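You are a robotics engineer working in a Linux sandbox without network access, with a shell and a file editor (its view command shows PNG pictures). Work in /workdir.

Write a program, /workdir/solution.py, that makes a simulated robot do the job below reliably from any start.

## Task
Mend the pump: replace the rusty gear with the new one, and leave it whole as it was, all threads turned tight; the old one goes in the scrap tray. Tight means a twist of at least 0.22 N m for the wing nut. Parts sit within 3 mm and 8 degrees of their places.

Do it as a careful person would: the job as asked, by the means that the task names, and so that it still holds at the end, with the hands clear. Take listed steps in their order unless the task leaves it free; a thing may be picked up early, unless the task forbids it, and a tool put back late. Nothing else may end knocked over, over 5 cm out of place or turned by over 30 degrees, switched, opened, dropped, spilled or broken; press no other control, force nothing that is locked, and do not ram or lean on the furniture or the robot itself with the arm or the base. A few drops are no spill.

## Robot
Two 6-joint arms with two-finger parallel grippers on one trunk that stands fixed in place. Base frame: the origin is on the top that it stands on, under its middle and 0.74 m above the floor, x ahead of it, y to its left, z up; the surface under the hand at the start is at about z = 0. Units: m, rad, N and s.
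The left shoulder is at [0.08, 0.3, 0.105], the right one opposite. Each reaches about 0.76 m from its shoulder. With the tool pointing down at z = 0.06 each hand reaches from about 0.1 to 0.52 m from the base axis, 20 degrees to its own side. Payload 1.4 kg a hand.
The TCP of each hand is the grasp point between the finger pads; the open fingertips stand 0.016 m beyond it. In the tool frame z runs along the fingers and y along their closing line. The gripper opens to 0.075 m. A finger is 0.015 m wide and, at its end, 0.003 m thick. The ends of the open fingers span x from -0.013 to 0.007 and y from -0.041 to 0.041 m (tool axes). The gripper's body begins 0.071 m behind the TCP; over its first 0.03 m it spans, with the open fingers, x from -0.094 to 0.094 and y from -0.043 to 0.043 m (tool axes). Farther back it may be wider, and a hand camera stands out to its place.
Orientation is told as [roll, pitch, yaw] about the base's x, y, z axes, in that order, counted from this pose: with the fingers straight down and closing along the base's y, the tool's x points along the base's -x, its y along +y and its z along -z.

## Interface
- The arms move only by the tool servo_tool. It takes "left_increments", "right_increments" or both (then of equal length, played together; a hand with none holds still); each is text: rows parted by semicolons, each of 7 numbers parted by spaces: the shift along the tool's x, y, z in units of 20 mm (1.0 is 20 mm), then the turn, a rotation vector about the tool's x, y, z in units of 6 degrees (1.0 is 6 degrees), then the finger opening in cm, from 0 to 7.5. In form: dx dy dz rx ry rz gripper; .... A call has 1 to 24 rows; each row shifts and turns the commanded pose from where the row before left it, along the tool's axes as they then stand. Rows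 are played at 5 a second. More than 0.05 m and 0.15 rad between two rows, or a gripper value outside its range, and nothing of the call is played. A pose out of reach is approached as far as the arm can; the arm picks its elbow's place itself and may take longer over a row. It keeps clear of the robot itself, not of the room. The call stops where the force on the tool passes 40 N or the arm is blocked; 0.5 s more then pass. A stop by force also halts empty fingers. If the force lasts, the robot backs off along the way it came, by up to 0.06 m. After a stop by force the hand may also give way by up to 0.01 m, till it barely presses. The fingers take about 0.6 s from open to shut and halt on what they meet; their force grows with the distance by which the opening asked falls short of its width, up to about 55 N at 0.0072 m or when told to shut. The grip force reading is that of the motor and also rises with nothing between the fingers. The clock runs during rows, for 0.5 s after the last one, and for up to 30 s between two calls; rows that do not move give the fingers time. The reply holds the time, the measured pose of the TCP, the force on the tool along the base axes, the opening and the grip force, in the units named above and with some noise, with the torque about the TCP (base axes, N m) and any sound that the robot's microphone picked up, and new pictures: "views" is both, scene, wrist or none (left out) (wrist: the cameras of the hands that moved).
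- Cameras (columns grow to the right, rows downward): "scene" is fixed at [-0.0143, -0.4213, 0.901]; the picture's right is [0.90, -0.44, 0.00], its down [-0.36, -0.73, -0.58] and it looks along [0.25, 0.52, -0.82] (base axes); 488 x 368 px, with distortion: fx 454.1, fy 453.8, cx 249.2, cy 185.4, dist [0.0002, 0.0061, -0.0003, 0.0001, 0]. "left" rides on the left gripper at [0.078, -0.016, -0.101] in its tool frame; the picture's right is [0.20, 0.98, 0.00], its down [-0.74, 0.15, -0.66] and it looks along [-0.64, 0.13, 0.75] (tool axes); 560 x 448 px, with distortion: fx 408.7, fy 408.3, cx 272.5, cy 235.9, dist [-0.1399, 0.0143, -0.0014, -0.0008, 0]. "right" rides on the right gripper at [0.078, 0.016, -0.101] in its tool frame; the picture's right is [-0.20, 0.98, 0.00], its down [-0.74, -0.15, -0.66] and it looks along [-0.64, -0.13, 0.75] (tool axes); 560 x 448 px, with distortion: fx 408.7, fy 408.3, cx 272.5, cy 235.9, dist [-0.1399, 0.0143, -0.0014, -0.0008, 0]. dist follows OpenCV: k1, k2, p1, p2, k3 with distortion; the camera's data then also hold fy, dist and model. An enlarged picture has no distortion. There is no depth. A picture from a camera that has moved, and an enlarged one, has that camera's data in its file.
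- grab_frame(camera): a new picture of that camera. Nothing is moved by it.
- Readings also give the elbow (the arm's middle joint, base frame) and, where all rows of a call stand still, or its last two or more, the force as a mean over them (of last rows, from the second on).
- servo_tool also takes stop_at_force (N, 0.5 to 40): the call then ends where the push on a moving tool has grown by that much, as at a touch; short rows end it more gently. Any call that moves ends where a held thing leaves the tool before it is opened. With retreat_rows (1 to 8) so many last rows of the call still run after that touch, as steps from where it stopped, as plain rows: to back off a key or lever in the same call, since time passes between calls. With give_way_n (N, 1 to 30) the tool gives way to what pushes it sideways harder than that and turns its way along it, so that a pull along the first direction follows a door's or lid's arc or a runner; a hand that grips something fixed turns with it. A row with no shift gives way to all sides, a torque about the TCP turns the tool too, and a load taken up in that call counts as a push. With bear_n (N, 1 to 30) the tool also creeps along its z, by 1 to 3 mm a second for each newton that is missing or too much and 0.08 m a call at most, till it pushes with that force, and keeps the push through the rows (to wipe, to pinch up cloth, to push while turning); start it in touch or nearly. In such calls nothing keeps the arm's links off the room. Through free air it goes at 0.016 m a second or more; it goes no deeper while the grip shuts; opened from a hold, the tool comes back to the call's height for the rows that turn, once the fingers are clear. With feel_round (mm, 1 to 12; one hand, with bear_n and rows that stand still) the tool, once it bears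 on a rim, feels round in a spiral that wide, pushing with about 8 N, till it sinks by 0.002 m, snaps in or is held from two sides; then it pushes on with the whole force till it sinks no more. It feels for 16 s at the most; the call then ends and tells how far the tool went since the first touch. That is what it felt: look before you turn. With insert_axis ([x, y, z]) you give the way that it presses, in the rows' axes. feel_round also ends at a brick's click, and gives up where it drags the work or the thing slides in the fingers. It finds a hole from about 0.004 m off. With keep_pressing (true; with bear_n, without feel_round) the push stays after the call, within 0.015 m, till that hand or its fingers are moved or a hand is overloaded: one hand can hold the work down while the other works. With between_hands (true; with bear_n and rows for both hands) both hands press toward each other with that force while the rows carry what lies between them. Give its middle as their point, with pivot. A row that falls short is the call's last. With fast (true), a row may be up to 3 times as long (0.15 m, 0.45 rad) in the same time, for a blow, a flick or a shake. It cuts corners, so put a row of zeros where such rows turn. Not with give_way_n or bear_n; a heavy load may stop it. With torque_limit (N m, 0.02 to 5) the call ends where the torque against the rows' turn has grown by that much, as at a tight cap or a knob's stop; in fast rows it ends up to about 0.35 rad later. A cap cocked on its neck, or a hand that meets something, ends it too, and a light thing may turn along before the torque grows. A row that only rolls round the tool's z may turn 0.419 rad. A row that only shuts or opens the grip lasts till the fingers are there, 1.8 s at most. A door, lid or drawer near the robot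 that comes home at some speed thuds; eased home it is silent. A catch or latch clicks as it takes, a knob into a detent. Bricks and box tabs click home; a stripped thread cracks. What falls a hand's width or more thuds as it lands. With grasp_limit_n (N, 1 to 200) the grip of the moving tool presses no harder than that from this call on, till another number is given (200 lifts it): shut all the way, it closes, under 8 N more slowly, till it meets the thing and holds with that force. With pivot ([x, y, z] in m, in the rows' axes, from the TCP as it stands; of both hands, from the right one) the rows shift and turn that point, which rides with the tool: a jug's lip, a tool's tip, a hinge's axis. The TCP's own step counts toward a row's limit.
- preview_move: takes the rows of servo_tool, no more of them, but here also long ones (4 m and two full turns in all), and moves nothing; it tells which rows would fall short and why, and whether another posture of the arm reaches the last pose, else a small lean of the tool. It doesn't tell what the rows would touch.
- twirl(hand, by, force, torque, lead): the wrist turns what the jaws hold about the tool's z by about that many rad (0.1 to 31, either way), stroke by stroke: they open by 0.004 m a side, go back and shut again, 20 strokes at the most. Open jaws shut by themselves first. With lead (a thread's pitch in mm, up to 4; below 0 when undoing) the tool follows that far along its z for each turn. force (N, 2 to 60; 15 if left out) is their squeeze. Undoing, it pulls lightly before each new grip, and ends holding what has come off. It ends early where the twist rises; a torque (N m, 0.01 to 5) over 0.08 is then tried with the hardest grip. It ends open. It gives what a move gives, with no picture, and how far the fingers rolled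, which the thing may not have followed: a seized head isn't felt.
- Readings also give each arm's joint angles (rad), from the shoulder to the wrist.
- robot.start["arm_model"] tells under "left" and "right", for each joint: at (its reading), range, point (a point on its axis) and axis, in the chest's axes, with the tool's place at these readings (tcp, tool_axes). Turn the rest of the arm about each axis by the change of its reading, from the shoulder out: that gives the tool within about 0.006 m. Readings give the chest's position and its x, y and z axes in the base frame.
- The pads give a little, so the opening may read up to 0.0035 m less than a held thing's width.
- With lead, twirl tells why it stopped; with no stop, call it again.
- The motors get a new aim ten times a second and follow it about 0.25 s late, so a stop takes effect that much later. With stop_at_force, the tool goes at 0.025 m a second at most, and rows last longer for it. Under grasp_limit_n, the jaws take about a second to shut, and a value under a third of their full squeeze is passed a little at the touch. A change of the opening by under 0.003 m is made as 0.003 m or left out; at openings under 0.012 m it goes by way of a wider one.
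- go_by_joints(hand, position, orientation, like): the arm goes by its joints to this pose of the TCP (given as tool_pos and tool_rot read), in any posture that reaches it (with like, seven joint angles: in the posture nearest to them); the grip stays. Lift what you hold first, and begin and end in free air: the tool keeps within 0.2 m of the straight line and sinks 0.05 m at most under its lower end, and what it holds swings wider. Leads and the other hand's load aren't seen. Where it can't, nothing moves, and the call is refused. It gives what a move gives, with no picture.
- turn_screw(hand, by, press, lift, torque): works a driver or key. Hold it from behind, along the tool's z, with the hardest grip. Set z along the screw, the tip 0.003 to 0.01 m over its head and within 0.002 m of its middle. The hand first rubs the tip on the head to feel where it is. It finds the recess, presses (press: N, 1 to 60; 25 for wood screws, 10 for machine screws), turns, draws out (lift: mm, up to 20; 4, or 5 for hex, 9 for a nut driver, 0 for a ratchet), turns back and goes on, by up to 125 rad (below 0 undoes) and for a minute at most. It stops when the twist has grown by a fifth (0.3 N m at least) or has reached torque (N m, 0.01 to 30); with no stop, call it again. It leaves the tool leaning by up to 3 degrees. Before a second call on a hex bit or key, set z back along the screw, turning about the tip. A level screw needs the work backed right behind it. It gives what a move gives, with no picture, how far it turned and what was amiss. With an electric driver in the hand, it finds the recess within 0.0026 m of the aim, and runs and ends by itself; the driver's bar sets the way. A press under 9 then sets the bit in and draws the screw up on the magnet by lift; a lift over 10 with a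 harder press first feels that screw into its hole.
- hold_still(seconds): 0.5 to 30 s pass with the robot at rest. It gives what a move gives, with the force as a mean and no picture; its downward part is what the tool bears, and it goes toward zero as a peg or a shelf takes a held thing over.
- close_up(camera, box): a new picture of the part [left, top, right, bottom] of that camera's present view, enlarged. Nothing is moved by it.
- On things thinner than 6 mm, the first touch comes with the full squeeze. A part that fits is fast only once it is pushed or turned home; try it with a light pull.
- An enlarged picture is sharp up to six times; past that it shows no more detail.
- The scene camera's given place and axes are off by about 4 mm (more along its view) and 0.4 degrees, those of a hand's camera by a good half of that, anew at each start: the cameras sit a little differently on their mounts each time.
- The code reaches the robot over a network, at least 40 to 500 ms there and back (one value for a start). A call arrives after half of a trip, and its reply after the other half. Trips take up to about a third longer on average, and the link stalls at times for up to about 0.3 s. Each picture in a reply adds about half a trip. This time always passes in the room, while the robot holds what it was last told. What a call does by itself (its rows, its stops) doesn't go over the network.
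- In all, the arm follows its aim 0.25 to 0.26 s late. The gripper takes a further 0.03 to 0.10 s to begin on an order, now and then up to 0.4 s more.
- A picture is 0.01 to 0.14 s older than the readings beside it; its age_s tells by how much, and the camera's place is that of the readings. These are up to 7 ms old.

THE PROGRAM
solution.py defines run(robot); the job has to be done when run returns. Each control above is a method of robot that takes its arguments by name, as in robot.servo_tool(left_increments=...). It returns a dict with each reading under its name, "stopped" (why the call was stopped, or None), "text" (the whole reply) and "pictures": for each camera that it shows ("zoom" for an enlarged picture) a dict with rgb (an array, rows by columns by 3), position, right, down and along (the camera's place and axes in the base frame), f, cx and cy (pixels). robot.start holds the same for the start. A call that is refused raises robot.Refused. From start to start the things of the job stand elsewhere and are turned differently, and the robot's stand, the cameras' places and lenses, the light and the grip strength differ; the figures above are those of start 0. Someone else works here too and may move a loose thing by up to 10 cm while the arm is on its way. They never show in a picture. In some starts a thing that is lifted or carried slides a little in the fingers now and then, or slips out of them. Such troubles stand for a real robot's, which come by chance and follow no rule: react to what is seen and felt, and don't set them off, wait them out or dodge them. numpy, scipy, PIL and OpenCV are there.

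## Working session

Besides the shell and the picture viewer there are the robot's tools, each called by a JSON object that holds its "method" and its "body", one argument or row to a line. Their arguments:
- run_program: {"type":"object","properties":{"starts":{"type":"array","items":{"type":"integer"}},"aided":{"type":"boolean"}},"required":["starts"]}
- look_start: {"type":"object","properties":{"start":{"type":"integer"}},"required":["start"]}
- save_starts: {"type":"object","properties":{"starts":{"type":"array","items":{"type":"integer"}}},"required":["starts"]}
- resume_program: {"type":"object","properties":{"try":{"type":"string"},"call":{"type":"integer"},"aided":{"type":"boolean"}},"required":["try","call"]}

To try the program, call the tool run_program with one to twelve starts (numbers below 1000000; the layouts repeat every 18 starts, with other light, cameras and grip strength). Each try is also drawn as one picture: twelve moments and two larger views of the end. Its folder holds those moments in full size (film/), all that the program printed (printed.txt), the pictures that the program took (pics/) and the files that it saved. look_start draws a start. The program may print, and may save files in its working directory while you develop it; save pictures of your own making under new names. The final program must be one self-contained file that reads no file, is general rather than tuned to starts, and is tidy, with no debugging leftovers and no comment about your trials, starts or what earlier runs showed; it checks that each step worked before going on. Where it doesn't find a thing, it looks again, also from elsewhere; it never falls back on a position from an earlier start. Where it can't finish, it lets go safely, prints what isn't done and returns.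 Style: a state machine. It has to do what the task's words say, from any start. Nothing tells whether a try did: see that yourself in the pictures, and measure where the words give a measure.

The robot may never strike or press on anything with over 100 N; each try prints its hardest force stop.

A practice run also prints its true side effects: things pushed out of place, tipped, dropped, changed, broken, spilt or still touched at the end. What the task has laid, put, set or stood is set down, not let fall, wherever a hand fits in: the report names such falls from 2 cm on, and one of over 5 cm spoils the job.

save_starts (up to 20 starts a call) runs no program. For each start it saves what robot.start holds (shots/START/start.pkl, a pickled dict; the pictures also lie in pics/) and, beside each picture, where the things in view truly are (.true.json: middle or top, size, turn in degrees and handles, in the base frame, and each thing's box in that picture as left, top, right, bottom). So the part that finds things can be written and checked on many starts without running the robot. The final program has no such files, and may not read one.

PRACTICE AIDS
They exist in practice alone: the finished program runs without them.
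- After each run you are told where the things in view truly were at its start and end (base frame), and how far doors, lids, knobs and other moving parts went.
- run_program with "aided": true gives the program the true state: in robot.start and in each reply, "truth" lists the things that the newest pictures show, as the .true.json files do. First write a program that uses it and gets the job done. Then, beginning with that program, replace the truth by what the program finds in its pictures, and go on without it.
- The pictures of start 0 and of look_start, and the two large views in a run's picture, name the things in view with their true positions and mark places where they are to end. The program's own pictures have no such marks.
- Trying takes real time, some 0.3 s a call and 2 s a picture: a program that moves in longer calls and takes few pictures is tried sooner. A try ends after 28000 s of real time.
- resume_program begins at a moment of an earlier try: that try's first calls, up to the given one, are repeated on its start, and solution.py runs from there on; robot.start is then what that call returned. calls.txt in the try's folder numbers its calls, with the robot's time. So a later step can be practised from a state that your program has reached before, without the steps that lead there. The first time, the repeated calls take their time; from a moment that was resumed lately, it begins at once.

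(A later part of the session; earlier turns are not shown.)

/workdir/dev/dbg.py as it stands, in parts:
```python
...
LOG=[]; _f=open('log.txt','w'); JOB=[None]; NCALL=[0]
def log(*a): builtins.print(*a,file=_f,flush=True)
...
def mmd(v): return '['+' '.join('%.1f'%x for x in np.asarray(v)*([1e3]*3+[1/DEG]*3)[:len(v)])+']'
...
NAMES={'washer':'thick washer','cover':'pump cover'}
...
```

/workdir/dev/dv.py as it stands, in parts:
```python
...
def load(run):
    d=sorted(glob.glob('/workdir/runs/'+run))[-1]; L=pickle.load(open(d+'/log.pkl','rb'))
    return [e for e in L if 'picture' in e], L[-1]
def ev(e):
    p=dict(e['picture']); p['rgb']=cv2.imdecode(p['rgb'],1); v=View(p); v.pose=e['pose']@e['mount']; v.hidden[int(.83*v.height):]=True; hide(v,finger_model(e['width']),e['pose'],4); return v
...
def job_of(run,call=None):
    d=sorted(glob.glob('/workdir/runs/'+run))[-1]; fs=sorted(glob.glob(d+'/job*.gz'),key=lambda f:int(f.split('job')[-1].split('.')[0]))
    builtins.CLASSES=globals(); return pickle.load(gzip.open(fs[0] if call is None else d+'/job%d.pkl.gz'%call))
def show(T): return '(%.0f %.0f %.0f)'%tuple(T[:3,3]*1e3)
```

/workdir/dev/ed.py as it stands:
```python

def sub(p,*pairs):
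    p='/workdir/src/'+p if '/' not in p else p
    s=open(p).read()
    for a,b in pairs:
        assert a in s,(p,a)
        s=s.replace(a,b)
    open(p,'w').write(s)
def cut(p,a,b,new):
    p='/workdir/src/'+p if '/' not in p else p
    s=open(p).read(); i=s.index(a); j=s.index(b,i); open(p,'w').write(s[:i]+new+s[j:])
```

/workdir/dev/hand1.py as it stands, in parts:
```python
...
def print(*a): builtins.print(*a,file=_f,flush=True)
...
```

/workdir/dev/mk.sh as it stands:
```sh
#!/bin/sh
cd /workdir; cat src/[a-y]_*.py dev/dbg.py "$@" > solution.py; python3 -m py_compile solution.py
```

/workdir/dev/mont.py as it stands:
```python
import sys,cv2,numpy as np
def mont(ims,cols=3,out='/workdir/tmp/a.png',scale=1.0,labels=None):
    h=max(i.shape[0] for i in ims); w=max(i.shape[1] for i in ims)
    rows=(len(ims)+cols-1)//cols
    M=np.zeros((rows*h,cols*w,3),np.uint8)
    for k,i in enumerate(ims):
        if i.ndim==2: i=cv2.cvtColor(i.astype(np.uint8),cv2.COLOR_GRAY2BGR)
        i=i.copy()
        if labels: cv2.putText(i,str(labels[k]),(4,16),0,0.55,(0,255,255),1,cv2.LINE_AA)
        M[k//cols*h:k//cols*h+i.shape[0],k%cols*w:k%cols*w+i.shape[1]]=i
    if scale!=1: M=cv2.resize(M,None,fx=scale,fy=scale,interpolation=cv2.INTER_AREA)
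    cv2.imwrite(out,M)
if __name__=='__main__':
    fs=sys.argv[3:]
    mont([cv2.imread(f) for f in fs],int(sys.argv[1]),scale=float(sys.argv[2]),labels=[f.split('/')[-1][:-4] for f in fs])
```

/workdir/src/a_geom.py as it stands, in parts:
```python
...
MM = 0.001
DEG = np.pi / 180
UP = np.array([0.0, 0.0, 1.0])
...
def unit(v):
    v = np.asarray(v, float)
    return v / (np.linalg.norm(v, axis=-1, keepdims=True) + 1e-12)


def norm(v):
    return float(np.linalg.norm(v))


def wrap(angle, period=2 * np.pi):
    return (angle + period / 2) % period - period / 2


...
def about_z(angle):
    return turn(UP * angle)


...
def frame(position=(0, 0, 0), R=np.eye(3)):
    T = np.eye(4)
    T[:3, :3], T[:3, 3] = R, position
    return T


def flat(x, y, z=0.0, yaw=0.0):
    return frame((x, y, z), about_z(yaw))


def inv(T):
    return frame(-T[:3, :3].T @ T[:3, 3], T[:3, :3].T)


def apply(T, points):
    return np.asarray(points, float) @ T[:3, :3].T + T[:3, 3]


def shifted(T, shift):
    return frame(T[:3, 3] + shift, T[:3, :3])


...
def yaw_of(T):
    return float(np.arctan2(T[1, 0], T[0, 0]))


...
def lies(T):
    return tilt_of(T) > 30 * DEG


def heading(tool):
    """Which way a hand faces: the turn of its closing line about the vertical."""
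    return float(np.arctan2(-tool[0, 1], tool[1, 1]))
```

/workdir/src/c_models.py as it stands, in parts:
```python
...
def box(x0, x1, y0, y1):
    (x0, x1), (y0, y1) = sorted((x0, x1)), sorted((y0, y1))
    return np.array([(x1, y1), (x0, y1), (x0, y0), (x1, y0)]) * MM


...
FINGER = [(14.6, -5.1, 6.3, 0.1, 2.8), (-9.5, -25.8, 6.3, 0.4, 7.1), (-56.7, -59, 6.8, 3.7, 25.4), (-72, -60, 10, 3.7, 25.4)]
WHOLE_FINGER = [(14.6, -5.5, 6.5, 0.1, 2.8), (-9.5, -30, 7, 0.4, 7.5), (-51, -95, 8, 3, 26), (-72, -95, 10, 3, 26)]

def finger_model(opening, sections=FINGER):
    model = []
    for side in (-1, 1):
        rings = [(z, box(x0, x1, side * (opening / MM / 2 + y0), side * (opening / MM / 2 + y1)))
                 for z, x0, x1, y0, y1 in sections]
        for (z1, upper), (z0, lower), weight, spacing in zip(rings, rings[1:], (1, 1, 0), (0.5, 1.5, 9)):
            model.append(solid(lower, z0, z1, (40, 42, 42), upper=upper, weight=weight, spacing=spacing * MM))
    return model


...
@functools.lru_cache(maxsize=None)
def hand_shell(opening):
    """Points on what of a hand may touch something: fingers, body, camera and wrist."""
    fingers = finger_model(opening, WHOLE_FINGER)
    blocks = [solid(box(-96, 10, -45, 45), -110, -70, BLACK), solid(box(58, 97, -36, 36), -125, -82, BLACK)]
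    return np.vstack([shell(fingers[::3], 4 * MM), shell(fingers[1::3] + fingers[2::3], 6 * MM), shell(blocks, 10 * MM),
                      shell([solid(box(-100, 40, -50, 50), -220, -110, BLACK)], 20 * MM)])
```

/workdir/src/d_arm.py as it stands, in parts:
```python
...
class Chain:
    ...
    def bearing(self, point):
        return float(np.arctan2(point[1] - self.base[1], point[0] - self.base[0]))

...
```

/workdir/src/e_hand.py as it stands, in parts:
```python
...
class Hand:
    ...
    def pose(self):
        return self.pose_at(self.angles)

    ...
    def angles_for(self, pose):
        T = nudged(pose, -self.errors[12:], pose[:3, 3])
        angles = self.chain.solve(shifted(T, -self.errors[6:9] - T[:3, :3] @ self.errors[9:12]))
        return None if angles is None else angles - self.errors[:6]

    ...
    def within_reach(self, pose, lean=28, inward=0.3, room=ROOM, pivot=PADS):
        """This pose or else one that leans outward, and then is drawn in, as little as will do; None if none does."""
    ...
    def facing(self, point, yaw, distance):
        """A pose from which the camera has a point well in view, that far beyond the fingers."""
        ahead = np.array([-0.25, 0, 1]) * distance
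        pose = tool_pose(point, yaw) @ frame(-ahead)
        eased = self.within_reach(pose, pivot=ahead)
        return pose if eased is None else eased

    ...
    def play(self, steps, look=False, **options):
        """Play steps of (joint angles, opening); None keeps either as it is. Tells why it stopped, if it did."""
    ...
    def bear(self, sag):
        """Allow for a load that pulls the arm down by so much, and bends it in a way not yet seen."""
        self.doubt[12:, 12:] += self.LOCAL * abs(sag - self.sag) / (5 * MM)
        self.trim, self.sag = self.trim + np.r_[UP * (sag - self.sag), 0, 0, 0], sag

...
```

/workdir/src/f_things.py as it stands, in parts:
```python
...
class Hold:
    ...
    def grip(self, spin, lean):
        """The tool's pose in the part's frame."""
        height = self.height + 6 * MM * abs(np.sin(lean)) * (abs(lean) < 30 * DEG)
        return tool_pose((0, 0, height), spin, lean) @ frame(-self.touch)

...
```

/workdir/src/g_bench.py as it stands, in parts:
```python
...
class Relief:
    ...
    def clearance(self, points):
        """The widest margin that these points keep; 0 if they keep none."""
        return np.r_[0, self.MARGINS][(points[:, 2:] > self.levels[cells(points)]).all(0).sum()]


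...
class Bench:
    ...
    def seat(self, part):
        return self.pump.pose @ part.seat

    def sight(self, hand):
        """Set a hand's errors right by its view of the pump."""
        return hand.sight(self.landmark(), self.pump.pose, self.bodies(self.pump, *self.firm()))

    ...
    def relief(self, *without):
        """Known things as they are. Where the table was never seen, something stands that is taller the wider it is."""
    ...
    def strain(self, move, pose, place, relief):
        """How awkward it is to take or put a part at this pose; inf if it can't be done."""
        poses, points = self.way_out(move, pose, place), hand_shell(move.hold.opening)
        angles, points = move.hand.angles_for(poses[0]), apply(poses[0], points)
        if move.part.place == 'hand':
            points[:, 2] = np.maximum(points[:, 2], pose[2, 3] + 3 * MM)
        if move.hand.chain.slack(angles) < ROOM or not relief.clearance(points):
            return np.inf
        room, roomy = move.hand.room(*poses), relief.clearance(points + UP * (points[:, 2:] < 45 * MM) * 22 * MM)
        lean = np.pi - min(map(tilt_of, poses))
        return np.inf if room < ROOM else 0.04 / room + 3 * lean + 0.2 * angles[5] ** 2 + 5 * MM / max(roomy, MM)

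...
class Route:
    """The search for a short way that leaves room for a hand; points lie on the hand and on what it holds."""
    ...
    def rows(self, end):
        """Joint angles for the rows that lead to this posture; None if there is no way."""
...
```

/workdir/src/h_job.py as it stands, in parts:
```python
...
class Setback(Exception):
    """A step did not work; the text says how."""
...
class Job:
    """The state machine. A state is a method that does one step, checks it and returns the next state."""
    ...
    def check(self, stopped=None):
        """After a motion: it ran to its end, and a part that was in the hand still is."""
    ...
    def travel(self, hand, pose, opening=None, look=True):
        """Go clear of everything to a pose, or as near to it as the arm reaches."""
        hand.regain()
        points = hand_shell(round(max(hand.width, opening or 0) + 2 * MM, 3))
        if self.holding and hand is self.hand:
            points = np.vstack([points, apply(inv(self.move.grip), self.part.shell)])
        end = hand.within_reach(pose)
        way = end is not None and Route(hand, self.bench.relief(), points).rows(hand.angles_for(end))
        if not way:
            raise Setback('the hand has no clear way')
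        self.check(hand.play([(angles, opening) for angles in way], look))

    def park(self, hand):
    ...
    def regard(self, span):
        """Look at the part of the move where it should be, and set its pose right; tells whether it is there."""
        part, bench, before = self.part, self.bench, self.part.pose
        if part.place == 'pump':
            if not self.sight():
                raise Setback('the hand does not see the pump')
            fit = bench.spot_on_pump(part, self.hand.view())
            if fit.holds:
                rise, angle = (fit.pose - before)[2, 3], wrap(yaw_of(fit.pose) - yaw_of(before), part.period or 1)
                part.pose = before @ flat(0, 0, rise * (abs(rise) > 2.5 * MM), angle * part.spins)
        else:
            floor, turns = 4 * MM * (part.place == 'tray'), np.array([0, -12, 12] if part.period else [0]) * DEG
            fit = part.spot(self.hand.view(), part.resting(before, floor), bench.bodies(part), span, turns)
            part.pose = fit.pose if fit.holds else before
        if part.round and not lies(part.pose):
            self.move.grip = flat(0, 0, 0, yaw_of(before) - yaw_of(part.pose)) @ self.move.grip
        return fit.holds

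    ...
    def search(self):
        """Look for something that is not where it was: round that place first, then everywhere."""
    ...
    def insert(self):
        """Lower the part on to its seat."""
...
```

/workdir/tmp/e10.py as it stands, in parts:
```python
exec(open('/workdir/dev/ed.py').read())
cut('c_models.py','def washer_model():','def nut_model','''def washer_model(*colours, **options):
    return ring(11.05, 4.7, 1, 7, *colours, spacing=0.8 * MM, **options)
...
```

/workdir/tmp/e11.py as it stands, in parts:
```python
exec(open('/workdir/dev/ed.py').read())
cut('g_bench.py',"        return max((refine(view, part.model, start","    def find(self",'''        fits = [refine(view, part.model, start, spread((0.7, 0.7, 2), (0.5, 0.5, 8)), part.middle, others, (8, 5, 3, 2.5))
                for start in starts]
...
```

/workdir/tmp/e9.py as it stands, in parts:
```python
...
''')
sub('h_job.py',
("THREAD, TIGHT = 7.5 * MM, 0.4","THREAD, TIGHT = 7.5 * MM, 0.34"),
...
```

```bash
cd /workdir && for s in 79 80 87 74; do echo == $s; python3 - <<EOF
import re
L=open('runs/016_start$s/log.txt').read().split('\n')
n=0
for i,l in enumerate(L):
    if l.startswith('WEIGH') and 'no hand' not in l:
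        for x in L[i-2:i+10]:
            if not x.startswith(('RECOVER','CHOOSE')): print(re.sub(' +',' ',x)[:190])
        print('--')
EOF
done
```

```text
== 79
CARRY wing nut table TRUE-est[-0.8 -0.6 2.5] dy-2 tilt1/1
 #117 l t365 n20 [338.8 279.0 44.0] y-4.5 t0.4 lag[-0.5 -0.3 -0.5] F[-1.0 0.4 0.2] Tz-0.02 w9.2/9 @20 the held thing left the tool
WEIGH wing nut table TRUE-est[-0.4 -2.2 -26.0] dy1 tilt0/0 it slipped out of the fingers
 #118 l t366 n2 [338.5 278.7 43.8] y-4.6 t0.5 lag[-0.8 -0.6 -0.7] F[-0.3 -0.9 0.1] Tz-0.02 w48.3/48 
 #119 l t368 n4 [339.3 279.1 67.6] y-4.5 t0.5 lag[0.0 -0.1 -1.9] F[-0.3 -0.2 -1.8] Tz0.01 w48.3/48 
SEARCH wing nut table TRUE-est[-0.4 -2.2 -26.0] dy1 tilt0/0
 #120 l t370 n5 [300.8 281.9 158.6] y-4.6 t0.2 lag[2.2 0.1 -1.4] F[1.8 0.1 -0.7] Tz-0.05 w0.0/0 
 sight True 0.65/649 [0.6 -0.0 0.4 -0.2 -0.1 0.0]
 seek wing nut [338.9 277.2 0.2] y159.9 t0.0 1.8s
--
CARRY wing nut pump TRUE-est[1.3 0.4 -0.2] dy-0 tilt1/0
 #323 l t796 n21 [332.9 248.1 103.5] y25.7 t0.5 lag[1.0 4.5 2.6] F[0.4 -0.4 -2.7] Tz-0.03 w9.2/9 @10 the held thing left the tool
WEIGH wing nut pump TRUE-est[-0.5 6.9 -85.4] dy8 tilt0/0 it slipped out of the fingers
 #324 l t797 n2 [333.1 247.9 103.2] y25.7 t0.5 lag[1.2 4.4 2.3] F[-0.1 -0.7 -0.1] Tz0.00 w48.3/48 
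 #325 l t798 n4 [334.1 247.4 127.8] y25.6 t0.5 lag[2.2 3.9 1.9] F[-1.6 0.3 -1.4] Tz0.03 w48.3/48 
SEARCH wing nut pump TRUE-est[-0.5 6.9 -86.4] dy8 tilt0/0
 #326 l t801 n7 [295.7 259.3 162.3] y-10.5 t0.5 lag[2.3 4.1 2.3] F[2.3 -0.6 0.8] Tz0.02 w0.0/0 
 sight True 0.64/651 [1.1 -0.0 1.0 -0.3 0.2 0.2]
 seek wing nut [332.7 254.4 0.1] y34.3 t0.1 1.6s
--
== 80
CARRY new gear pump TRUE-est[0.1 0.8 -1.2] dy-0 tilt0/0
 #212 l t600 n23 [254.8 154.3 126.6] y-34.1 t9.2 lag[-3.5 -0.6 -1.6] F[0.8 0.9 -0.7] Tz0.05 w5.3/5 @7 the held thing left the tool
WEIGH new gear pump TRUE-est[-16.2 15.7 -61.2] dy7 tilt1/0 it slipped out of the fingers
 #213 l t601 n2 [254.8 154.3 126.6] y-34.1 t9.2 lag[-3.5 -0.6 -1.6] F[0.9 0.0 -0.2] Tz0.00 w22.3/22 
 #214 l t603 n4 [255.7 153.8 150.8] y-34.1 t9.3 lag[-2.6 -1.0 -2.4] F[-2.1 1.5 -1.2] Tz0.00 w22.3/22 
SEARCH new gear pump TRUE-est[-15.2 15.7 -61.2] dy7 tilt0/0
 #215 l t605 n4 [213.4 183.6 155.0] y-37.1 t3.9 lag[-1.3 -0.8 -1.8] F[2.2 -1.2 -0.2] Tz0.03 w0.0/0 
 sight True 0.60/700 [0.3 0.0 -0.4 -0.2 0.1 0.0]
 seek new gear [239.7 169.1 0.4] y25.5 t0.0 3.2s
--
CARRY wear plate pump TRUE-est[0.7 -2.3 -0.4] dy-0 tilt0/1
 #248 l t673 n24 [249.5 306.0 86.7] y8.5 t5.9 lag[2.3 0.0 3.7] F[-0.4 0.5 -1.4] Tz0.00 w49.0/49 @5 the held thing left the tool
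WEIGH wear plate pump TRUE-est[5.9 6.0 -68.6] dy2 tilt0/0 it slipped out of the fingers
 #249 l t674 n2 [249.6 305.9 86.6] y8.6 t5.8 lag[2.4 -0.1 -0.4] F[0.0 -0.8 0.4] Tz-0.02 w75.0/75 
 #250 l t676 n4 [250.5 306.1 110.1] y8.6 t5.9 lag[3.4 0.1 -1.9] F[-0.4 0.1 -1.7] Tz-0.03 w75.0/75 
SEARCH wear plate pump TRUE-est[5.9 6.0 -68.6] dy2 tilt0/0
 #251 l t678 n5 [192.1 304.9 152.2] y2.2 t8.2 lag[3.2 0.6 -0.6] F[-0.2 1.2 -0.8] Tz0.05 w0.0/0 
 sight True 0.62/542 [0.2 0.1 0.9 -0.3 -0.3 0.0]
 seek wear plate [255.2 313.5 2.2] y9.9 t0.9 1.3s
--
== 87
 #231 l t650 n1 [337.4 93.7 118.8] y-47.3 t2.6 lag[0.5 -0.9 2.1] F[-1.9 0.4 -1.9] Tz-0.01 w4.3/5 @1 the held thing left the tool
 sight True 0.51/700 [-0.3 -0.2 -0.1 0.0 0.1 -0.1]
WEIGH new gear pump TRUE-est[0.4 0.3 -25.7] dy0 tilt0/0 it slipped out of the fingers
 #233 l t652 n2 [337.0 93.1 118.4] y-47.5 t2.5 lag[0.4 -1.2 1.7] F[0.6 -0.1 -0.7] Tz0.00 w22.3/22 
 #234 l t654 n4 [336.5 93.3 144.7] y-47.4 t2.8 lag[-0.1 -1.2 3.0] F[-2.8 3.0 -1.1] Tz0.00 w22.3/22 
SEARCH new gear pump TRUE-est[0.4 0.3 -25.7] dy0 tilt0/0
 #235 l t656 n4 [303.9 117.3 162.9] y-35.8 t1.0 lag[1.5 -2.2 2.8] F[2.5 -1.7 2.1] Tz-0.03 w0.0/0 
 sight True 0.59/700 [0.1 -0.8 -0.0 -0.1 0.1 -0.2]
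 onpump new gear 0.63/225 [-0.5 -0.2 0.7 0.1 -0.1 16.2]
--
 #254 l t699 n1 [334.5 111.1 127.2] y-89.8 t0.4 lag[-0.2 0.1 -0.1] F[2.8 0.0 -5.3] Tz-0.03 w55.9/49 
 #255 l t702 n25 [338.4 111.4 104.2] y-89.8 t1.5 lag[0.3 3.0 3.5] F[-0.7 0.7 -1.6] Tz0.04 w49.0/49 {'stop': 6.0} @12 the held thing left the tool
WEIGH wear plate pump TRUE-est[-4.1 -0.4 -31.0] dy-0 tilt0/1 it slipped out of the fingers
 #256 l t704 n2 [338.4 111.3 104.3] y-89.8 t1.5 lag[0.3 2.9 -0.4] F[2.1 -0.6 0.5] Tz-0.01 w74.9/75 
 #257 l t705 n4 [337.9 112.5 129.0] y-89.8 t1.4 lag[-0.0 4.0 -0.7] F[0.2 0.6 -1.5] Tz0.02 w74.9/75 
SEARCH wear plate pump TRUE-est[-4.1 -0.4 -31.0] dy-0 tilt0/1
 #258 l t708 n10 [306.0 137.3 160.0] y-33.9 t1.0 lag[0.3 3.4 -0.1] F[-2.4 0.9 -1.9] Tz-0.06 w0.0/0 
 sight True 0.41/700 [-0.2 -0.4 -0.4 -0.2 0.1 -0.2]
 onpump wear plate 0.61/374 [0.4 -0.5 -0.2 0.3 0.1 -0.0]
--
CARRY washer pump TRUE-est[1.7 -0.1 0.4] dy0 tilt0/0
 #295 l t782 n16 [334.0 183.1 144.2] y-23.0 t0.6 lag[-0.1 2.2 3.9] F[-0.8 -0.4 -0.3] Tz-0.04 w15.4/15 @12 the held thing left the tool heard: thud
WEIGH washer pump TRUE-est[-7.4 21.8 -116.7] dy0 tilt0/0 it slipped out of the fingers
 #296 l t784 n2 [334.0 183.2 144.2] y-22.9 t0.5 lag[-0.1 2.3 3.9] F[-0.3 0.1 0.5] Tz0.02 w40.3/40 
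 #297 l t785 n4 [334.1 183.5 168.7] y-23.0 t0.7 lag[-0.0 2.6 3.3] F[-2.1 1.1 -1.7] Tz0.01 w40.3/40 
SEARCH washer pump TRUE-est[-7.4 21.8 -116.7] dy0 tilt0/0
 #298 l t787 n3 [295.2 201.0 163.7] y-23.2 t1.0 lag[-1.5 2.1 3.7] F[3.2 -1.7 1.7] Tz-0.01 w0.0/0 
 sight True 0.62/700 [-0.0 -0.8 0.1 -0.3 -0.0 -0.0]
 onpump washer 0.07/101 [0.1 -0.1 2.5 0.0 0.0 0.2]
 seek washer None 0.3s
--
== 74
 #52 r t145 n1 [135.1 -39.4 25.6] y73.4 t35.4 lag[-0.3 0.6 0.5] F[-0.2 -2.0 -1.3] Tz0.01 w25.0/25 
 spot new gear 0.17/130 [4.2 -3.4 0.2 0.0 0.1 -0.7]
WEIGH new gear table TRUE-est[-0.2 -3.6 -1.2] dy-1 tilt90/90 it is not seen between the fingers
 #54 r t146 n2 [135.1 -39.3 25.8] y73.4 t35.4 lag[-0.3 0.7 0.7] F[-0.5 -1.3 -1.1] Tz0.01 w25.0/25 
 #55 r t148 n5 [134.5 -40.2 61.9] y73.5 t35.2 lag[-0.9 -0.2 -0.3] F[-0.3 0.1 -2.0] Tz0.01 w25.0/25 
APPROACH new gear table TRUE-est[-0.2 -3.6 -1.2] dy-1 tilt90/90
 #56 r t152 n8 [129.8 -60.1 113.4] y73.7 t0.6 lag[-0.4 -2.1 0.3] F[-0.4 -2.2 -1.0] Tz-0.02 w25.0/25 
 spot new gear 0.53/157 [-1.5 -4.5 0.1 -0.1 0.1 0.7]
 #57 r t155 n8 [135.3 -45.5 55.4] y73.9 t34.5 lag[0.6 -0.8 1.2] F[-1.2 2.1 0.1] Tz0.00 w25.0/25 
 spot new gear 0.32/188 [2.8 4.7 1.0 0.3 -0.1 -0.9]
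--
 #258 l t660 n10 [226.7 99.3 143.2] y-50.2 t0.2 lag[2.4 -0.3 -6.0] F[2.0 -1.9 1.7] Tz0.03 w21.9/22 
 spot new gear 0.08/221 [19.7 -7.9 -0.0 -0.0 -0.0 9.9]
WEIGH new gear pump TRUE-est[57.6 -11.8 -14.8] dy-5 tilt90/0 the new gear is not where it was
 #259 l t661 n2 [226.6 99.4 143.2] y-50.2 t0.2 lag[2.3 -0.2 -6.0] F[1.4 -1.8 0.9] Tz0.05 w21.9/22 
 #260 l t662 n4 [226.4 100.7 165.6] y-50.2 t3.7 lag[2.5 0.6 -8.6] F[0.3 0.6 -1.2] Tz0.00 w21.9/22 
SEARCH new gear pump TRUE-est[57.6 -11.8 -14.8] dy-5 tilt90/0
 #261 l t664 n3 [215.0 112.7 152.3] y-50.3 t0.2 lag[0.9 0.6 -7.7] F[1.4 -1.1 0.7] Tz-0.03 w0.0/0 
 sight True 0.61/700 [0.4 0.2 0.7 0.1 -0.1 0.1]
 seek new gear [266.2 77.0 16.9] y75.4 t89.9 4.5s
--
 #289 r t728 n13 [134.7 -22.1 25.2] y74.3 t35.0 lag[-0.2 -0.9 -0.5] F[-0.2 0.0 0.9] Tz-0.05 w24.7/25 {'stop': 8.0} 
 spot new gear 0.19/129 [10.0 -6.2 -0.2 0.0 0.1 -12.9]
WEIGH new gear table TRUE-est[-0.2 -3.6 -1.8] dy-1 tilt90/90 it is not seen between the fingers
 #291 r t730 n2 [134.5 -22.0 25.3] y74.3 t35.0 lag[-0.4 -0.8 -0.4] F[-1.0 -0.8 0.3] Tz-0.03 w24.7/25 
 #292 r t731 n5 [133.0 -20.5 62.7] y74.5 t35.2 lag[-1.9 0.7 -1.3] F[0.0 -0.9 -1.8] Tz0.05 w24.7/25 
APPROACH new gear table TRUE-est[-0.2 -3.6 -1.8] dy-1 tilt90/90
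 #293 r t735 n7 [128.7 -39.9 116.0] y74.5 t0.1 lag[-1.2 -0.6 2.4] F[-0.1 -2.5 -0.1] Tz0.01 w24.7/25 
 spot new gear 0.52/159 [-1.9 -4.9 0.4 -0.1 0.1 0.5]
 #294 r t738 n8 [131.1 -27.0 53.7] y74.5 t34.2 lag[-2.4 -0.8 -0.7] F[0.8 0.8 0.9] Tz0.01 w24.7/25 
 spot new gear 0.35/187 [0.9 5.0 1.7 0.3 0.1 -0.4]
--
```

```bash
cd /workdir && cat > tmp/f2.py <<'EOF'
import sys; sys.path.insert(0,'/workdir/dev')
exec(open('/workdir/dev/dv.py').read())
ims=[]
for run,call in (('016_start78',273),('016_start79',326),('016_start87',298)):
    E,_=load(run); e=[e for e in E if e['call']<=call][-1]; v=ev(e); ims.append(v.rgb[:,:,::-1])
    print([(t['name'],t['centre'],t['yaw'],t['tilt'],t['size']) for t in e['truth'] if t['name'] in('wear plate','wing nut','thick washer')])
j=job_of('016_start87',299); print([(p.name,p.place,show(p.pose)) for p in j.bench.parts if p.pose is not None])
cv2.imwrite('tmp/a.png',np.hstack(ims))
EOF
python3 tmp/f2.py
```

```text
[('wear plate', [0.261, 0.175, 0.009], -83.0, 172, [0.15, 0.056, 0.008]), ('thick washer', [0.319, 0.226, 0.004], 83.0, 0, [0.022, 0.022, 0.008]), ('thick washer', [0.202, -0.059, 0.004], -180.0, 0, [0.022, 0.022, 0.008]), ('wing nut', [0.342, 0.222, 0.01], -35.0, 0, [0.039, 0.016, 0.021]), ('wing nut', [0.244, -0.019, 0.01], 75.0, 0, [0.039, 0.016, 0.021])]
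[('wear plate', [0.34, 0.12, 0.059], -90.0, 0, [0.15, 0.056, 0.008]), ('thick washer', [0.339, 0.182, 0.089], 173.0, 0, [0.022, 0.022, 0.008]), ('thick washer', [0.34, 0.058, 0.089], -74.0, 0, [0.022, 0.022, 0.008]), ('wing nut', [0.329, 0.249, 0.01], 35.0, 0, [0.039, 0.016, 0.021]), ('wing nut', [0.237, 0.055, 0.01], -106.0, 0, [0.039, 0.016, 0.021])]
[('wear plate', [0.34, 0.12, 0.059], -90.0, 0, [0.15, 0.056, 0.008]), ('thick washer', [0.331, 0.214, 0.014], -98.0, 0, [0.022, 0.022, 0.008]), ('thick washer', [0.247, 0.089, 0.004], -172.0, 0, [0.022, 0.022, 0.008]), ('wing nut', [0.345, 0.269, 0.01], -27.0, 0, [0.039, 0.016, 0.021]), ('wing nut', [0.246, 0.031, 0.01], -75.0, 0, [0.039, 0.016, 0.021])]
[('rusty gear', 'tray', '(435 -150 1)'), ('new gear', 'pump', '(335 96 18)'), ('wear plate', 'pump', '(335 111 55)'), ('cover', 'pump', '(335 111 63)'), ('washer', 'table', '(329 209 0)'), ('washer', 'table', '(242 78 0)'), ('wing nut', 'table', '(340 262 0)'), ('wing nut', 'table', '(241 20 1)')]
```

View /workdir/tmp/a.png

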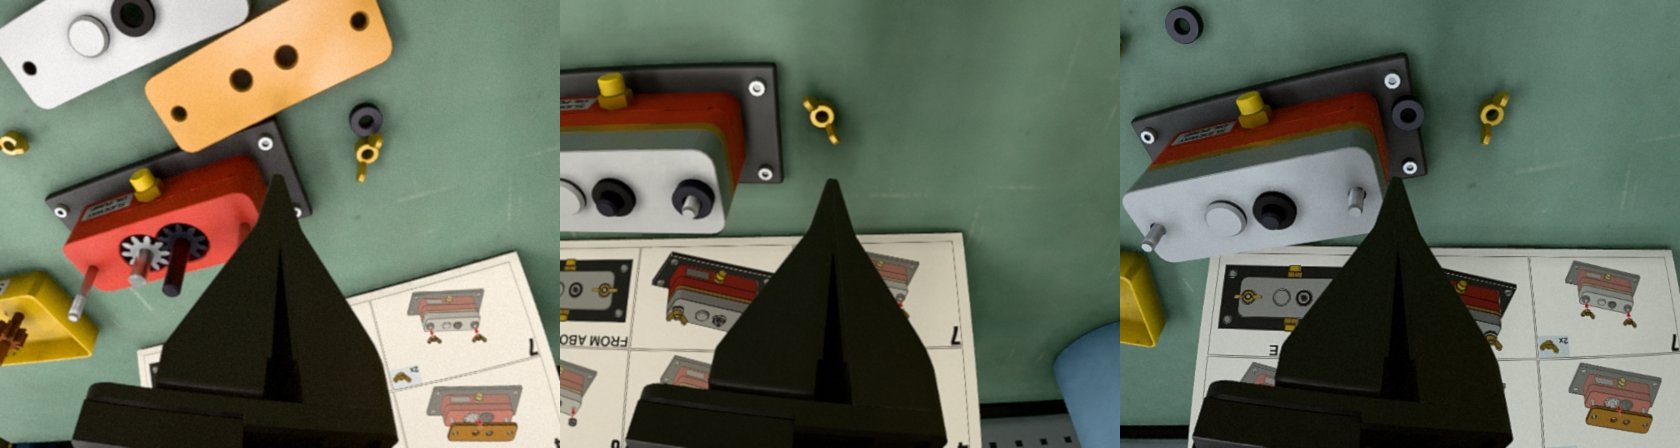

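```bash
cd /workdir && python3 - <<'EOF'
import re
for s,pat,a,b in ((73,'WEIGH.*not see',6,5),(85,'WEIGH rusty',9,8)):
    L=open('runs/016_start%d/log.txt'%s).read().split('\n')
    i=next(i for i,l in enumerate(L) if re.search(pat,l))
    print('\n'.join(re.sub(' +',' ',x)[:200] for x in L[i-a:i+b])); print()
L=open('runs/016_start74/log.txt').read().split('\n')
i=next(i for i,l in enumerate(L) if re.search('SET_DOWN new',l))
print('\n'.join(re.sub(' +',' ',x)[:200] for x in L[i-1:i+16]))
import pickle
LG=pickle.load(open('runs/016_start74/log.pkl','rb')); last=None
for e in LG:
    for t in e.get('truth',[]):
        if t['name']=='new gear' and (t['centre'],t['tilt'])!=last: last=(t['centre'],t['tilt']); print(e['call'],e['state'],last)
EOF
```

```text
 onpump washer 0.72/132 [-0.1 -0.1 -0.1 -0.0 0.0 -0.8]
TAKE washer table TRUE-est[0.0 0.0 -0.0] dy0 tilt0/0
 #125 l t390 n1 [337.5 53.8 133.4] y-104.8 t0.1 lag[-0.1 -1.2 0.5] F[-3.4 3.0 -2.4] Tz-0.02 w40.5/40 
 #126 l t393 n13 [338.8 55.5 104.0] y-104.7 t0.2 lag[1.2 0.6 1.1] F[1.7 -0.5 0.8] Tz0.04 w40.5/40 {'stop': 8.0} 
 #127 l t394 n1 [336.8 55.6 102.3] y-104.9 t0.5 lag[-0.8 0.5 -0.5] F[2.9 -1.8 1.3] Tz-0.02 w40.5/40 
 sight False 0.35/277 [0.0 0.0 0.0 0.0 0.0 0.0]
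WEIGH washer table TRUE-est[0.0 0.0 -0.0] dy0 tilt0/0 the hand does not see the pump
RECOVER washer table TRUE-est[0.0 0.0 -0.0] dy0 tilt0/0
 #129 l t396 n2 [336.8 55.5 102.3] y-104.9 t0.5 lag[-0.8 0.5 -0.5] F[1.8 -1.7 1.3] Tz0.01 w40.5/40 
 #130 l t397 n4 [337.2 54.9 126.3] y-104.9 t0.1 lag[-0.3 -0.0 -1.6] F[-2.0 2.6 -1.4] Tz-0.01 w40.5/40 
CHOOSE washer table TRUE-est[0.0 0.0 -0.0] dy0 tilt0/0

 #188 l t534 n4 [357.7 381.3 16.8] y14.9 t3.3 lag[-1.6 1.5 1.4] F[4.7 0.3 2.4] Tz-0.04 w56.0/49 {'stop': 8.0} @3 force
RELEASE wear plate table TRUE-est[0.8 -1.9 1.8] dy-0 tilt1/0
 #189 l t535 n1 [357.6 381.3 16.2] y14.9 t3.2 lag[-1.7 1.5 -0.6] F[-1.3 -0.6 4.4] Tz0.01 w56.0/49 
 #190 l t536 n2 [357.4 381.0 14.9] y14.6 t2.9 lag[-1.9 1.2 -2.0] F[-0.9 -0.2 1.0] Tz0.01 w74.9/75 
 #191 l t538 n4 [357.0 381.2 37.5] y14.5 t2.6 lag[-2.3 1.4 -4.3] F[0.8 0.5 -2.0] Tz0.03 w74.9/75 
 spot wear plate 0.64/356 [-0.3 -0.2 -0.4 0.4 0.1 -0.0]
CHOOSE wear plate table TRUE-est[1.2 -1.6 0.4] dy-0 tilt0/0
APPROACH rusty gear tray 
 #193 l t548 n31 [357.0 117.5 117.5] y-129.9 t10.9 lag[-4.7 0.7 -2.6] F[1.6 0.7 0.5] Tz0.07 w22.3/22 @7 the force on the tool passed its limit at 42 N (the readings are from after the stop) stops so f
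WEIGH rusty gear tray TRUE-est[-0.4 -0.4 0.1] dy-18 tilt0/0 stopped in row 7 (left hand): the force on the tool passed its limit at 42 N (the readings are from after the stop); the commanded pose is n
RECOVER rusty gear tray TRUE-est[-0.4 -0.4 0.1] dy-18 tilt0/0
 #194 l t549 n2 [356.9 117.4 117.4] y-129.8 t10.7 lag[-4.8 0.7 -2.7] F[2.2 2.1 -0.5] Tz0.03 w22.3/22 stops so far: 1, the hardest at 42 N
 #195 l t550 n4 [353.6 112.6 140.3] y-130.0 t8.5 lag[-8.1 -4.2 -4.7] F[-1.1 0.6 -1.6] Tz0.03 w22.3/22 stops so far: 1, the hardest at 42 N
CHOOSE rusty gear tray TRUE-est[-0.4 -0.4 0.1] dy-18 tilt0/0
APPROACH rusty gear tray TRUE-est[-0.4 -0.4 0.1] dy-18 tilt0/0
 #196 l t555 n10 [313.0 51.5 113.0] y-134.1 t12.1 lag[0.1 0.4 0.5] F[2.1 -2.6 1.1] Tz0.03 w22.3/22 stops so far: 1, the hardest at 42 N
 sight True 0.50/685 [0.6 0.1 -1.4 0.1 -0.2 0.2]

 #41 r t123 n24 [140.5 -20.3 47.7] y74.2 t9.5 lag[-0.2 -2.7 0.4] F[0.2 -0.7 0.0] Tz0.03 w35.0/28 
SET_DOWN new gear table TRUE-est[3.0 1.4 -4.4] dy-0 tilt90/90
 inhand 0.38/138 0.40/142 [0.2 -0.1 0.6 0.1 0.1 0.0] TRUE-est[3.0 1.5 -3.8] dy-0 tilt90/90
 #42 r t125 n1 [140.8 -17.3 48.4] y74.2 t9.8 lag[0.1 0.2 0.5] F[-0.9 -2.6 -2.4] Tz0.06 w35.0/28 
 #43 r t128 n15 [140.3 -17.0 26.6] y74.1 t9.7 lag[-0.4 0.6 1.2] F[0.6 0.8 0.1] Tz0.00 w35.0/28 {'stop': 4.0} @11 force
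 #44 r t129 n6 [140.2 -17.0 26.5] y74.1 t9.7 lag[-0.5 0.6 1.2] F[0.0 -1.2 1.2] Tz0.00 w35.0/28 {'stop': 8.0} @2 force
RELEASE new gear table TRUE-est[3.3 1.2 -3.6] dy-0 tilt90/90
 #45 r t130 n1 [140.3 -16.9 26.9] y74.2 t9.8 lag[-0.4 0.7 0.4] F[0.9 0.8 -1.9] Tz-0.01 w35.0/28 
 #46 r t131 n2 [141.1 -16.9 27.2] y73.9 t9.9 lag[0.4 0.6 0.7] F[0.8 0.9 0.5] Tz0.02 w52.0/52 
 #47 r t132 n5 [141.5 -16.5 64.9] y73.9 t9.9 lag[0.8 1.0 -0.0] F[-0.8 -1.5 -0.7] Tz0.03 w52.0/52 
 spot new gear 0.52/187 [1.9 1.3 1.6 0.1 -0.1 -0.6]
CHOOSE new gear table TRUE-est[1.6 -0.3 -1.5] dy0 tilt90/90
APPROACH new gear table TRUE-est[1.6 -0.3 -1.5] dy0 tilt90/90
 #48 r t136 n5 [129.1 -60.6 114.4] y73.6 t0.3 lag[0.7 0.7 0.9] F[0.6 -1.2 -1.0] Tz0.01 w25.0/25 
 spot new gear 0.52/159 [-0.7 -1.3 0.4 -0.1 0.1 0.6]
 #49 r t139 n8 [134.1 -43.9 55.7] y73.9 t34.8 lag[0.4 0.8 1.3] F[1.4 2.2 0.8] Tz0.00 w25.0/25 
 spot new gear 0.34/190 [2.5 4.6 1.5 0.3 -0.2 -0.7]
3 survey ([0.305, -0.041, 0.017], 90)
40 lift ([0.304, -0.043, 0.04], 90)
41 set_down ([0.144, -0.013, 0.038], 90)
47 release ([0.144, -0.01, 0.017], 90)
67 lift ([0.144, -0.012, 0.04], 89)
69 set_down ([0.242, 0.09, 0.05], 1)
75 release ([0.246, 0.09, 0.033], 0)
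125 release ([0.298, 0.078, 0.018], 90)
276 lift ([0.297, 0.079, 0.039], 90)
277 set_down ([0.143, 0.007, 0.041], 90)
283 release ([0.143, 0.009, 0.017], 90)
302 lift ([0.144, 0.009, 0.039], 89)
304 set_down ([0.265, 0.091, 0.056], 2)
310 release ([0.267, 0.09, 0.033], 0)
324 lift ([0.266, 0.09, 0.055], 0)
325 insert ([0.338, 0.206, 0.097], 1)
330 insert ([0.341, 0.205, 0.076], 0)
339 release ([0.34, 0.204, 0.05], 0)
```

```bash
cd /workdir && grep -nE "^ #(7[3-9]|8[0-2]|11[6-9]|12[0-5]) " runs/016_start74/log.txt | cut -c1-150 | sed 's/  */ /g'; python3 - <<'EOF'
import pickle
LG=pickle.load(open('runs/016_start74/log.pkl','rb'))
print([(e['call'],[t['tilt'] for t in e['truth'] if t['name']=='new gear']) for e in LG[:-1] if 74<e['call']<126])
EOF
grep -E "^(19[1-3])\b" runs/016_start85/calls.txt | cut -c1-300; head -3 runs/016_start85/calls.txt | cut -c1-200
```

```text
117: #73 r t186 n1 [235.5 81.5 65.2] y172.5 t55.5 lag[0.8 0.9 7.9] F[-0.5 1.4 -2.1] Tz0.07 w11.4/5 
118: #74 r t187 n2 [235.7 81.4 66.1] y172.5 t55.9 lag[1.1 0.8 8.9] F[-0.1 -0.5 -1.7] Tz0.01 w25.3/25 
119: #75 r t189 n7 [234.0 83.1 116.9] y172.8 t55.9 lag[-0.6 2.5 9.7] F[0.1 -0.1 -0.9] Tz0.01 w25.3/25 
123: #77 r t202 n42 [205.5 -395.3 192.6] y-25.9 t7.8 lag[2.5 0.8 11.5] F[1.3 -0.7 0.6] Tz0.00 w0.0/0 
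124: #78 l t207 n22 [341.5 149.7 141.3] y-89.4 t0.4 lag[2.5 0.4 0.3] F[0.1 -0.1 1.3] Tz0.04 w47.8/48 
128: #79 l t209 n1 [339.7 150.1 139.7] y-89.2 t0.2 lag[0.6 0.8 -1.3] F[1.9 -1.4 0.8] Tz-0.02 w47.8/48 
129: #80 l t210 n1 [339.4 149.1 140.4] y-88.3 t0.1 lag[0.3 -0.3 -0.6] F[0.4 -0.4 -2.2] Tz-0.03 w47.8/48 
130: #81 l t213 n12 [339.0 148.1 112.8] y-88.2 t0.2 lag[-0.1 -1.2 1.9] F[0.7 0.1 0.9] Tz0.00 w47.8/48 {'stop': 8.0} 
131: #82 l t213 n1 [339.0 149.7 110.4] y-88.1 t0.2 lag[-0.1 0.3 -0.6] F[0.0 0.4 -0.3] Tz0.03 w47.8/48 
168: #116 l t317 n4 [340.4 149.0 128.4] y60.6 t0.5 lag[1.3 -0.3 -0.6] F[-1.1 0.3 -1.9] Tz0.02 w14.5/9 {'stop': 4.0} 
170: #117 l t318 n1 [341.4 148.8 130.1] y60.7 t0.6 lag[1.0 -0.2 0.1] F[-3.0 1.1 -1.0] Tz0.00 w14.5/9 
173: #119 l t327 n32 [221.3 140.4 41.7] y-80.3 t0.1 lag[1.4 -0.2 -0.7] F[-0.6 0.4 1.5] Tz0.03 w14.5/9 
176: #120 l t330 n15 [220.5 139.6 24.8] y-80.9 t0.1 lag[0.7 -1.0 0.0] F[-0.3 1.9 -0.9] Tz-0.01 w14.5/9 {'stop': 4.0} @9 force
177: #121 l t332 n8 [221.1 138.9 22.9] y-80.8 t0.4 lag[1.3 -1.7 0.1] F[0.2 1.1 1.8] Tz0.02 w14.5/9 {'stop': 8.0} @4 force
178: #122 l t333 n8 [223.8 137.0 21.8] y-80.7 t1.0 lag[4.0 -3.6 0.1] F[0.1 -0.6 1.8] Tz0.04 w14.5/9 {'stop': 8.0} @3 force
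180: #123 l t334 n1 [222.6 137.0 22.0] y-81.0 t0.7 lag[2.8 -3.7 0.2] F[-0.5 2.3 1.8] Tz0.04 w14.5/9 
181: #124 l t335 n2 [222.3 138.0 22.1] y-80.8 t0.6 lag[2.5 -2.6 0.3] F[-1.0 0.3 1.1] Tz0.01 w48.5/48 
182: #125 l t336 n4 [220.6 139.1 51.1] y-80.9 t0.2 lag[0.8 -1.5 -0.5] F[-0.2 0.2 -1.4] Tz-0.02 w48.5/48 
[(75, [0]), (78, [0]), (83, [0]), (87, [0]), (117, [0]), (119, [0]), (125, [90])]
191 537.7 s servo_tool
192 545.8 s servo_tool
193 548.0 s servo_tool
1 0.4 s grab_frame
2 7.6 s servo_tool
3 11.7 s servo_tool
```

```bash
cd /workdir && cp -r src src_bak3 && python3 - <<'EOF'
exec(open('dev/ed.py').read())
sub('c_models.py',
('''def finger_model(opening, sections=FINGER):
    model = []
    for side in (-1, 1):
        rings = [(z, box(x0, x1, side * (opening / MM / 2 + y0), side * (opening / MM / 2 + y1)))
                 for z, x0, x1, y0, y1 in sections]
''','''def finger_model(*openings, sections=FINGER):
    """The fingers at an opening, or the room that they sweep between two."""
    model, inner, outer = [], min(openings) / MM / 2, max(openings) / MM / 2
    for side in (-1, 1):
        rings = [(z, box(x0, x1, side * (inner + y0), side * (outer + y1))) for z, x0, x1, y0, y1 in sections]
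'''),
('def hand_shell(opening):','def hand_shell(*openings):'),
('finger_model(opening, WHOLE_FINGER)','finger_model(*openings, sections=WHOLE_FINGER)'))
sub('g_bench.py',
('''hand_shell(move.hold.opening)
        angles, points = move.hand.angles_for(poses[0]), apply(poses[0], points)
        if move.part.place == 'hand':
            points[:, 2] = np.maximum(points[:, 2], pose[2, 3] + 3 * MM)
''','''hand_shell(move.hold.thickness, move.hold.opening)
        angles, points = move.hand.angles_for(poses[0]), apply(poses[0], points)
        points[:, 2] += max(-apply(pose, move.part.shell)[:, 2].min(), 0)
        if move.part.place == 'hand':
            points[:, 2] = np.maximum(points[:, 2], pose[2, 3] + 3 * MM)
'''))
sub('h_job.py',
('''        points = hand_shell(round(max(hand.width, opening or 0) + 2 * MM, 3))
        if self.holding and hand is self.hand:
            points = np.vstack([points, apply(inv(self.move.grip), self.part.shell)])
        end = hand.within_reach(pose)
        way = end is not None and Route(hand, self.bench.relief(), points).rows(hand.angles_for(end))
        if not way:
            raise Setback('the hand has no clear way')
        self.check(hand.play([(angles, opening) for angles in way], look))
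''','''        relief, width, steps = self.bench.relief(), round(hand.width + 2 * MM, 3), []
        if opening is not None and abs(opening - hand.width) > 3 * MM:
            swept, rise = apply(hand.goal, hand_shell(width, opening)), 0.0
            while relief.clearance(swept + UP * rise) < 4 * MM and rise < 60 * MM:
                rise += 10 * MM
            if rise:
                self.check(hand.move(shifted(hand.goal, UP * rise), stride=10 * MM))
            width, steps = opening + 2 * MM, [(None, opening)] * 2
        points = hand_shell(width)
        if self.holding and hand is self.hand:
            points = np.vstack([points, apply(inv(self.move.grip), self.part.shell)])
        end = hand.within_reach(pose)
        way = end is not None and Route(hand, relief, points).rows(hand.angles_for(end))
        if not way:
            raise Setback('the hand has no clear way')
        self.check(hand.play(steps + [(angles, opening) for angles in way], look))
'''),
('''            if not self.sight():
                raise Setback('the hand does not see the pump')
            fit = bench.spot_on_pump''','''            if not self.sight() and span > 10 * MM:
                raise Setback('the hand does not see the pump')
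            fit = bench.spot_on_pump'''))
EOF
cat > dev/lab1.py <<'EOF'

RNG=[None]
def lab_carry(s):
    part,move,hand,B=s.part,s.move,s.hand,s.bench
    if RNG[0] is None: RNG[0]=np.random.default_rng(int(abs(s.robot.start['left_force'][0])*1e3+abs(B.pump.pose[0,3])*1e6))
    rng=RNG[0]; s.state='drop'; small=part in B.nuts+B.washers
    for k in range(30):
        a=rng.uniform(0,2*np.pi); d=rng.uniform(6,48) if small else rng.uniform(10,60)
        off=about_z(a)@(d*MM,0,0)
        if off@unit(B.pump.pose[:3,3]*(1,1,0))>0.4*d*MM: continue
        P=frame(B.seat(part)[:3,3]*(1,1,0)+off+UP*(rng.uniform(112,128)*MM if part not in (B.old,B.new) else rng.uniform(70,112)*MM),about_z(rng.uniform(-20,20)*DEG)@part.pose[:3,:3])
        if part in B.nuts or part is B.new: P=frame(P[:3,3],about_z(hand.chain.bearing(P[:3,3])-heading(P@move.grip))@P[:3,:3])
        if hand.within_reach(P@move.grip,8,0) is not None and B.relief().clearance(np.vstack([apply(P,part.shell),apply(P@move.grip,hand_shell(move.hold.opening))]))>=4*MM: break
    s.travel(hand,P@move.grip)
    hand.grip(move.hold.opening,4); hand.bear(0)
    part.place,part.last_pose,part.pose='table',part.pose,None
    place=part.last_pose[:3,3]*(1,1,0)
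    for yaw in hand.chain.bearing(place)+np.array([0,60,-60])*DEG:
        try:
            s.travel(hand,hand.facing(place,yaw,0.16),0); s.sight(); LOG[-1]['last']=part.last_pose
        except Setback as e: log('lab',e)
    R=s.robot; c=R.first.get('pump cover'); D=B.pump.pose@inv(flat(*c['centre'][:2],0,c['yaw']*DEG))
    ts=[t for t in R.truth if t['name']==NAMES.get(part.name,part.name) or (part.name=='rusty gear' and t['name'] in('old gear','rusty gear','worn gear'))]
    tw=[p for p in B.parts if p is not part and p.name==part.name]
    if tw and len(ts)>1: ts.remove(min(ts,key=lambda t:norm(apply(D,t['centre'])-apply(tw[0].pose,tw[0].middle))))
    if ts:
        t=min(ts,key=lambda t:norm((apply(D,t['centre'])-place)[:2])); X=apply(D,t['centre'])
        part.pose=frame(X-part.middle,about_z(t['yaw']*DEG+yaw_of(D)))
        msg='DROP %s from %s to %s tilt %s yaw %.0f'%(part.name,mmd(apply(inv(B.pump.pose),P[:3,3])),mmd(apply(inv(B.pump.pose),X)),t['tilt'],wrap(t['yaw']*DEG+yaw_of(D)-yaw_of(B.pump.pose))/DEG)
        for e in LOG[-3:]: e['drop']=(X,t['tilt'],t['yaw']*DEG+yaw_of(D))
    else: part.pose=flat(.6,.6); msg='DROP %s unseen'%part.name
    log(msg)
    if part is B.old: part.place='tray'
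    return s.report if part is B.new else s.choose
_carry=Job.carry
Job.carry=lambda s: _carry(s) if lies(s.part.pose) else lab_carry(s)
Job.report=lambda s: None
EOF
./dev/mk.sh dev/lab1.py && timeout 500 python3 tmp/pl3.py 1 6 2>&1 | tail -8
```

```text
1 22s route 14s max 2.5 rows 327 !!!wing nut NONE | !!!wing nut NONE | !!!washer NONE | !!!washer NONE | !!!washer NONE | !!!washer NONE | !!!wing nut NONE | !!!wing nut NONE
6 23s route 13s max 3.0 rows 321 !!!wing nut NONE | !!!wing nut NONE | !!!washer NONE | !!!washer NONE | !!!washer NONE | !!!washer NONE | !!!wing nut NONE | !!!wing nut NONE
```

```bash
cd /workdir && python3 - <<'EOF'
exec(open('dev/ed.py').read())
sub('g_bench.py',('hand_shell(move.hold.thickness, move.hold.opening)','hand_shell(move.hold.thickness + 7 * MM, move.hold.opening)'))
EOF
./dev/mk.sh dev/lab1.py && timeout 500 python3 tmp/pl3.py 1 6 2>&1 | tail -8
```

```text
1 32s route 18s max 1.5 rows 724 
6 30s route 18s max 1.9 rows 640 
```

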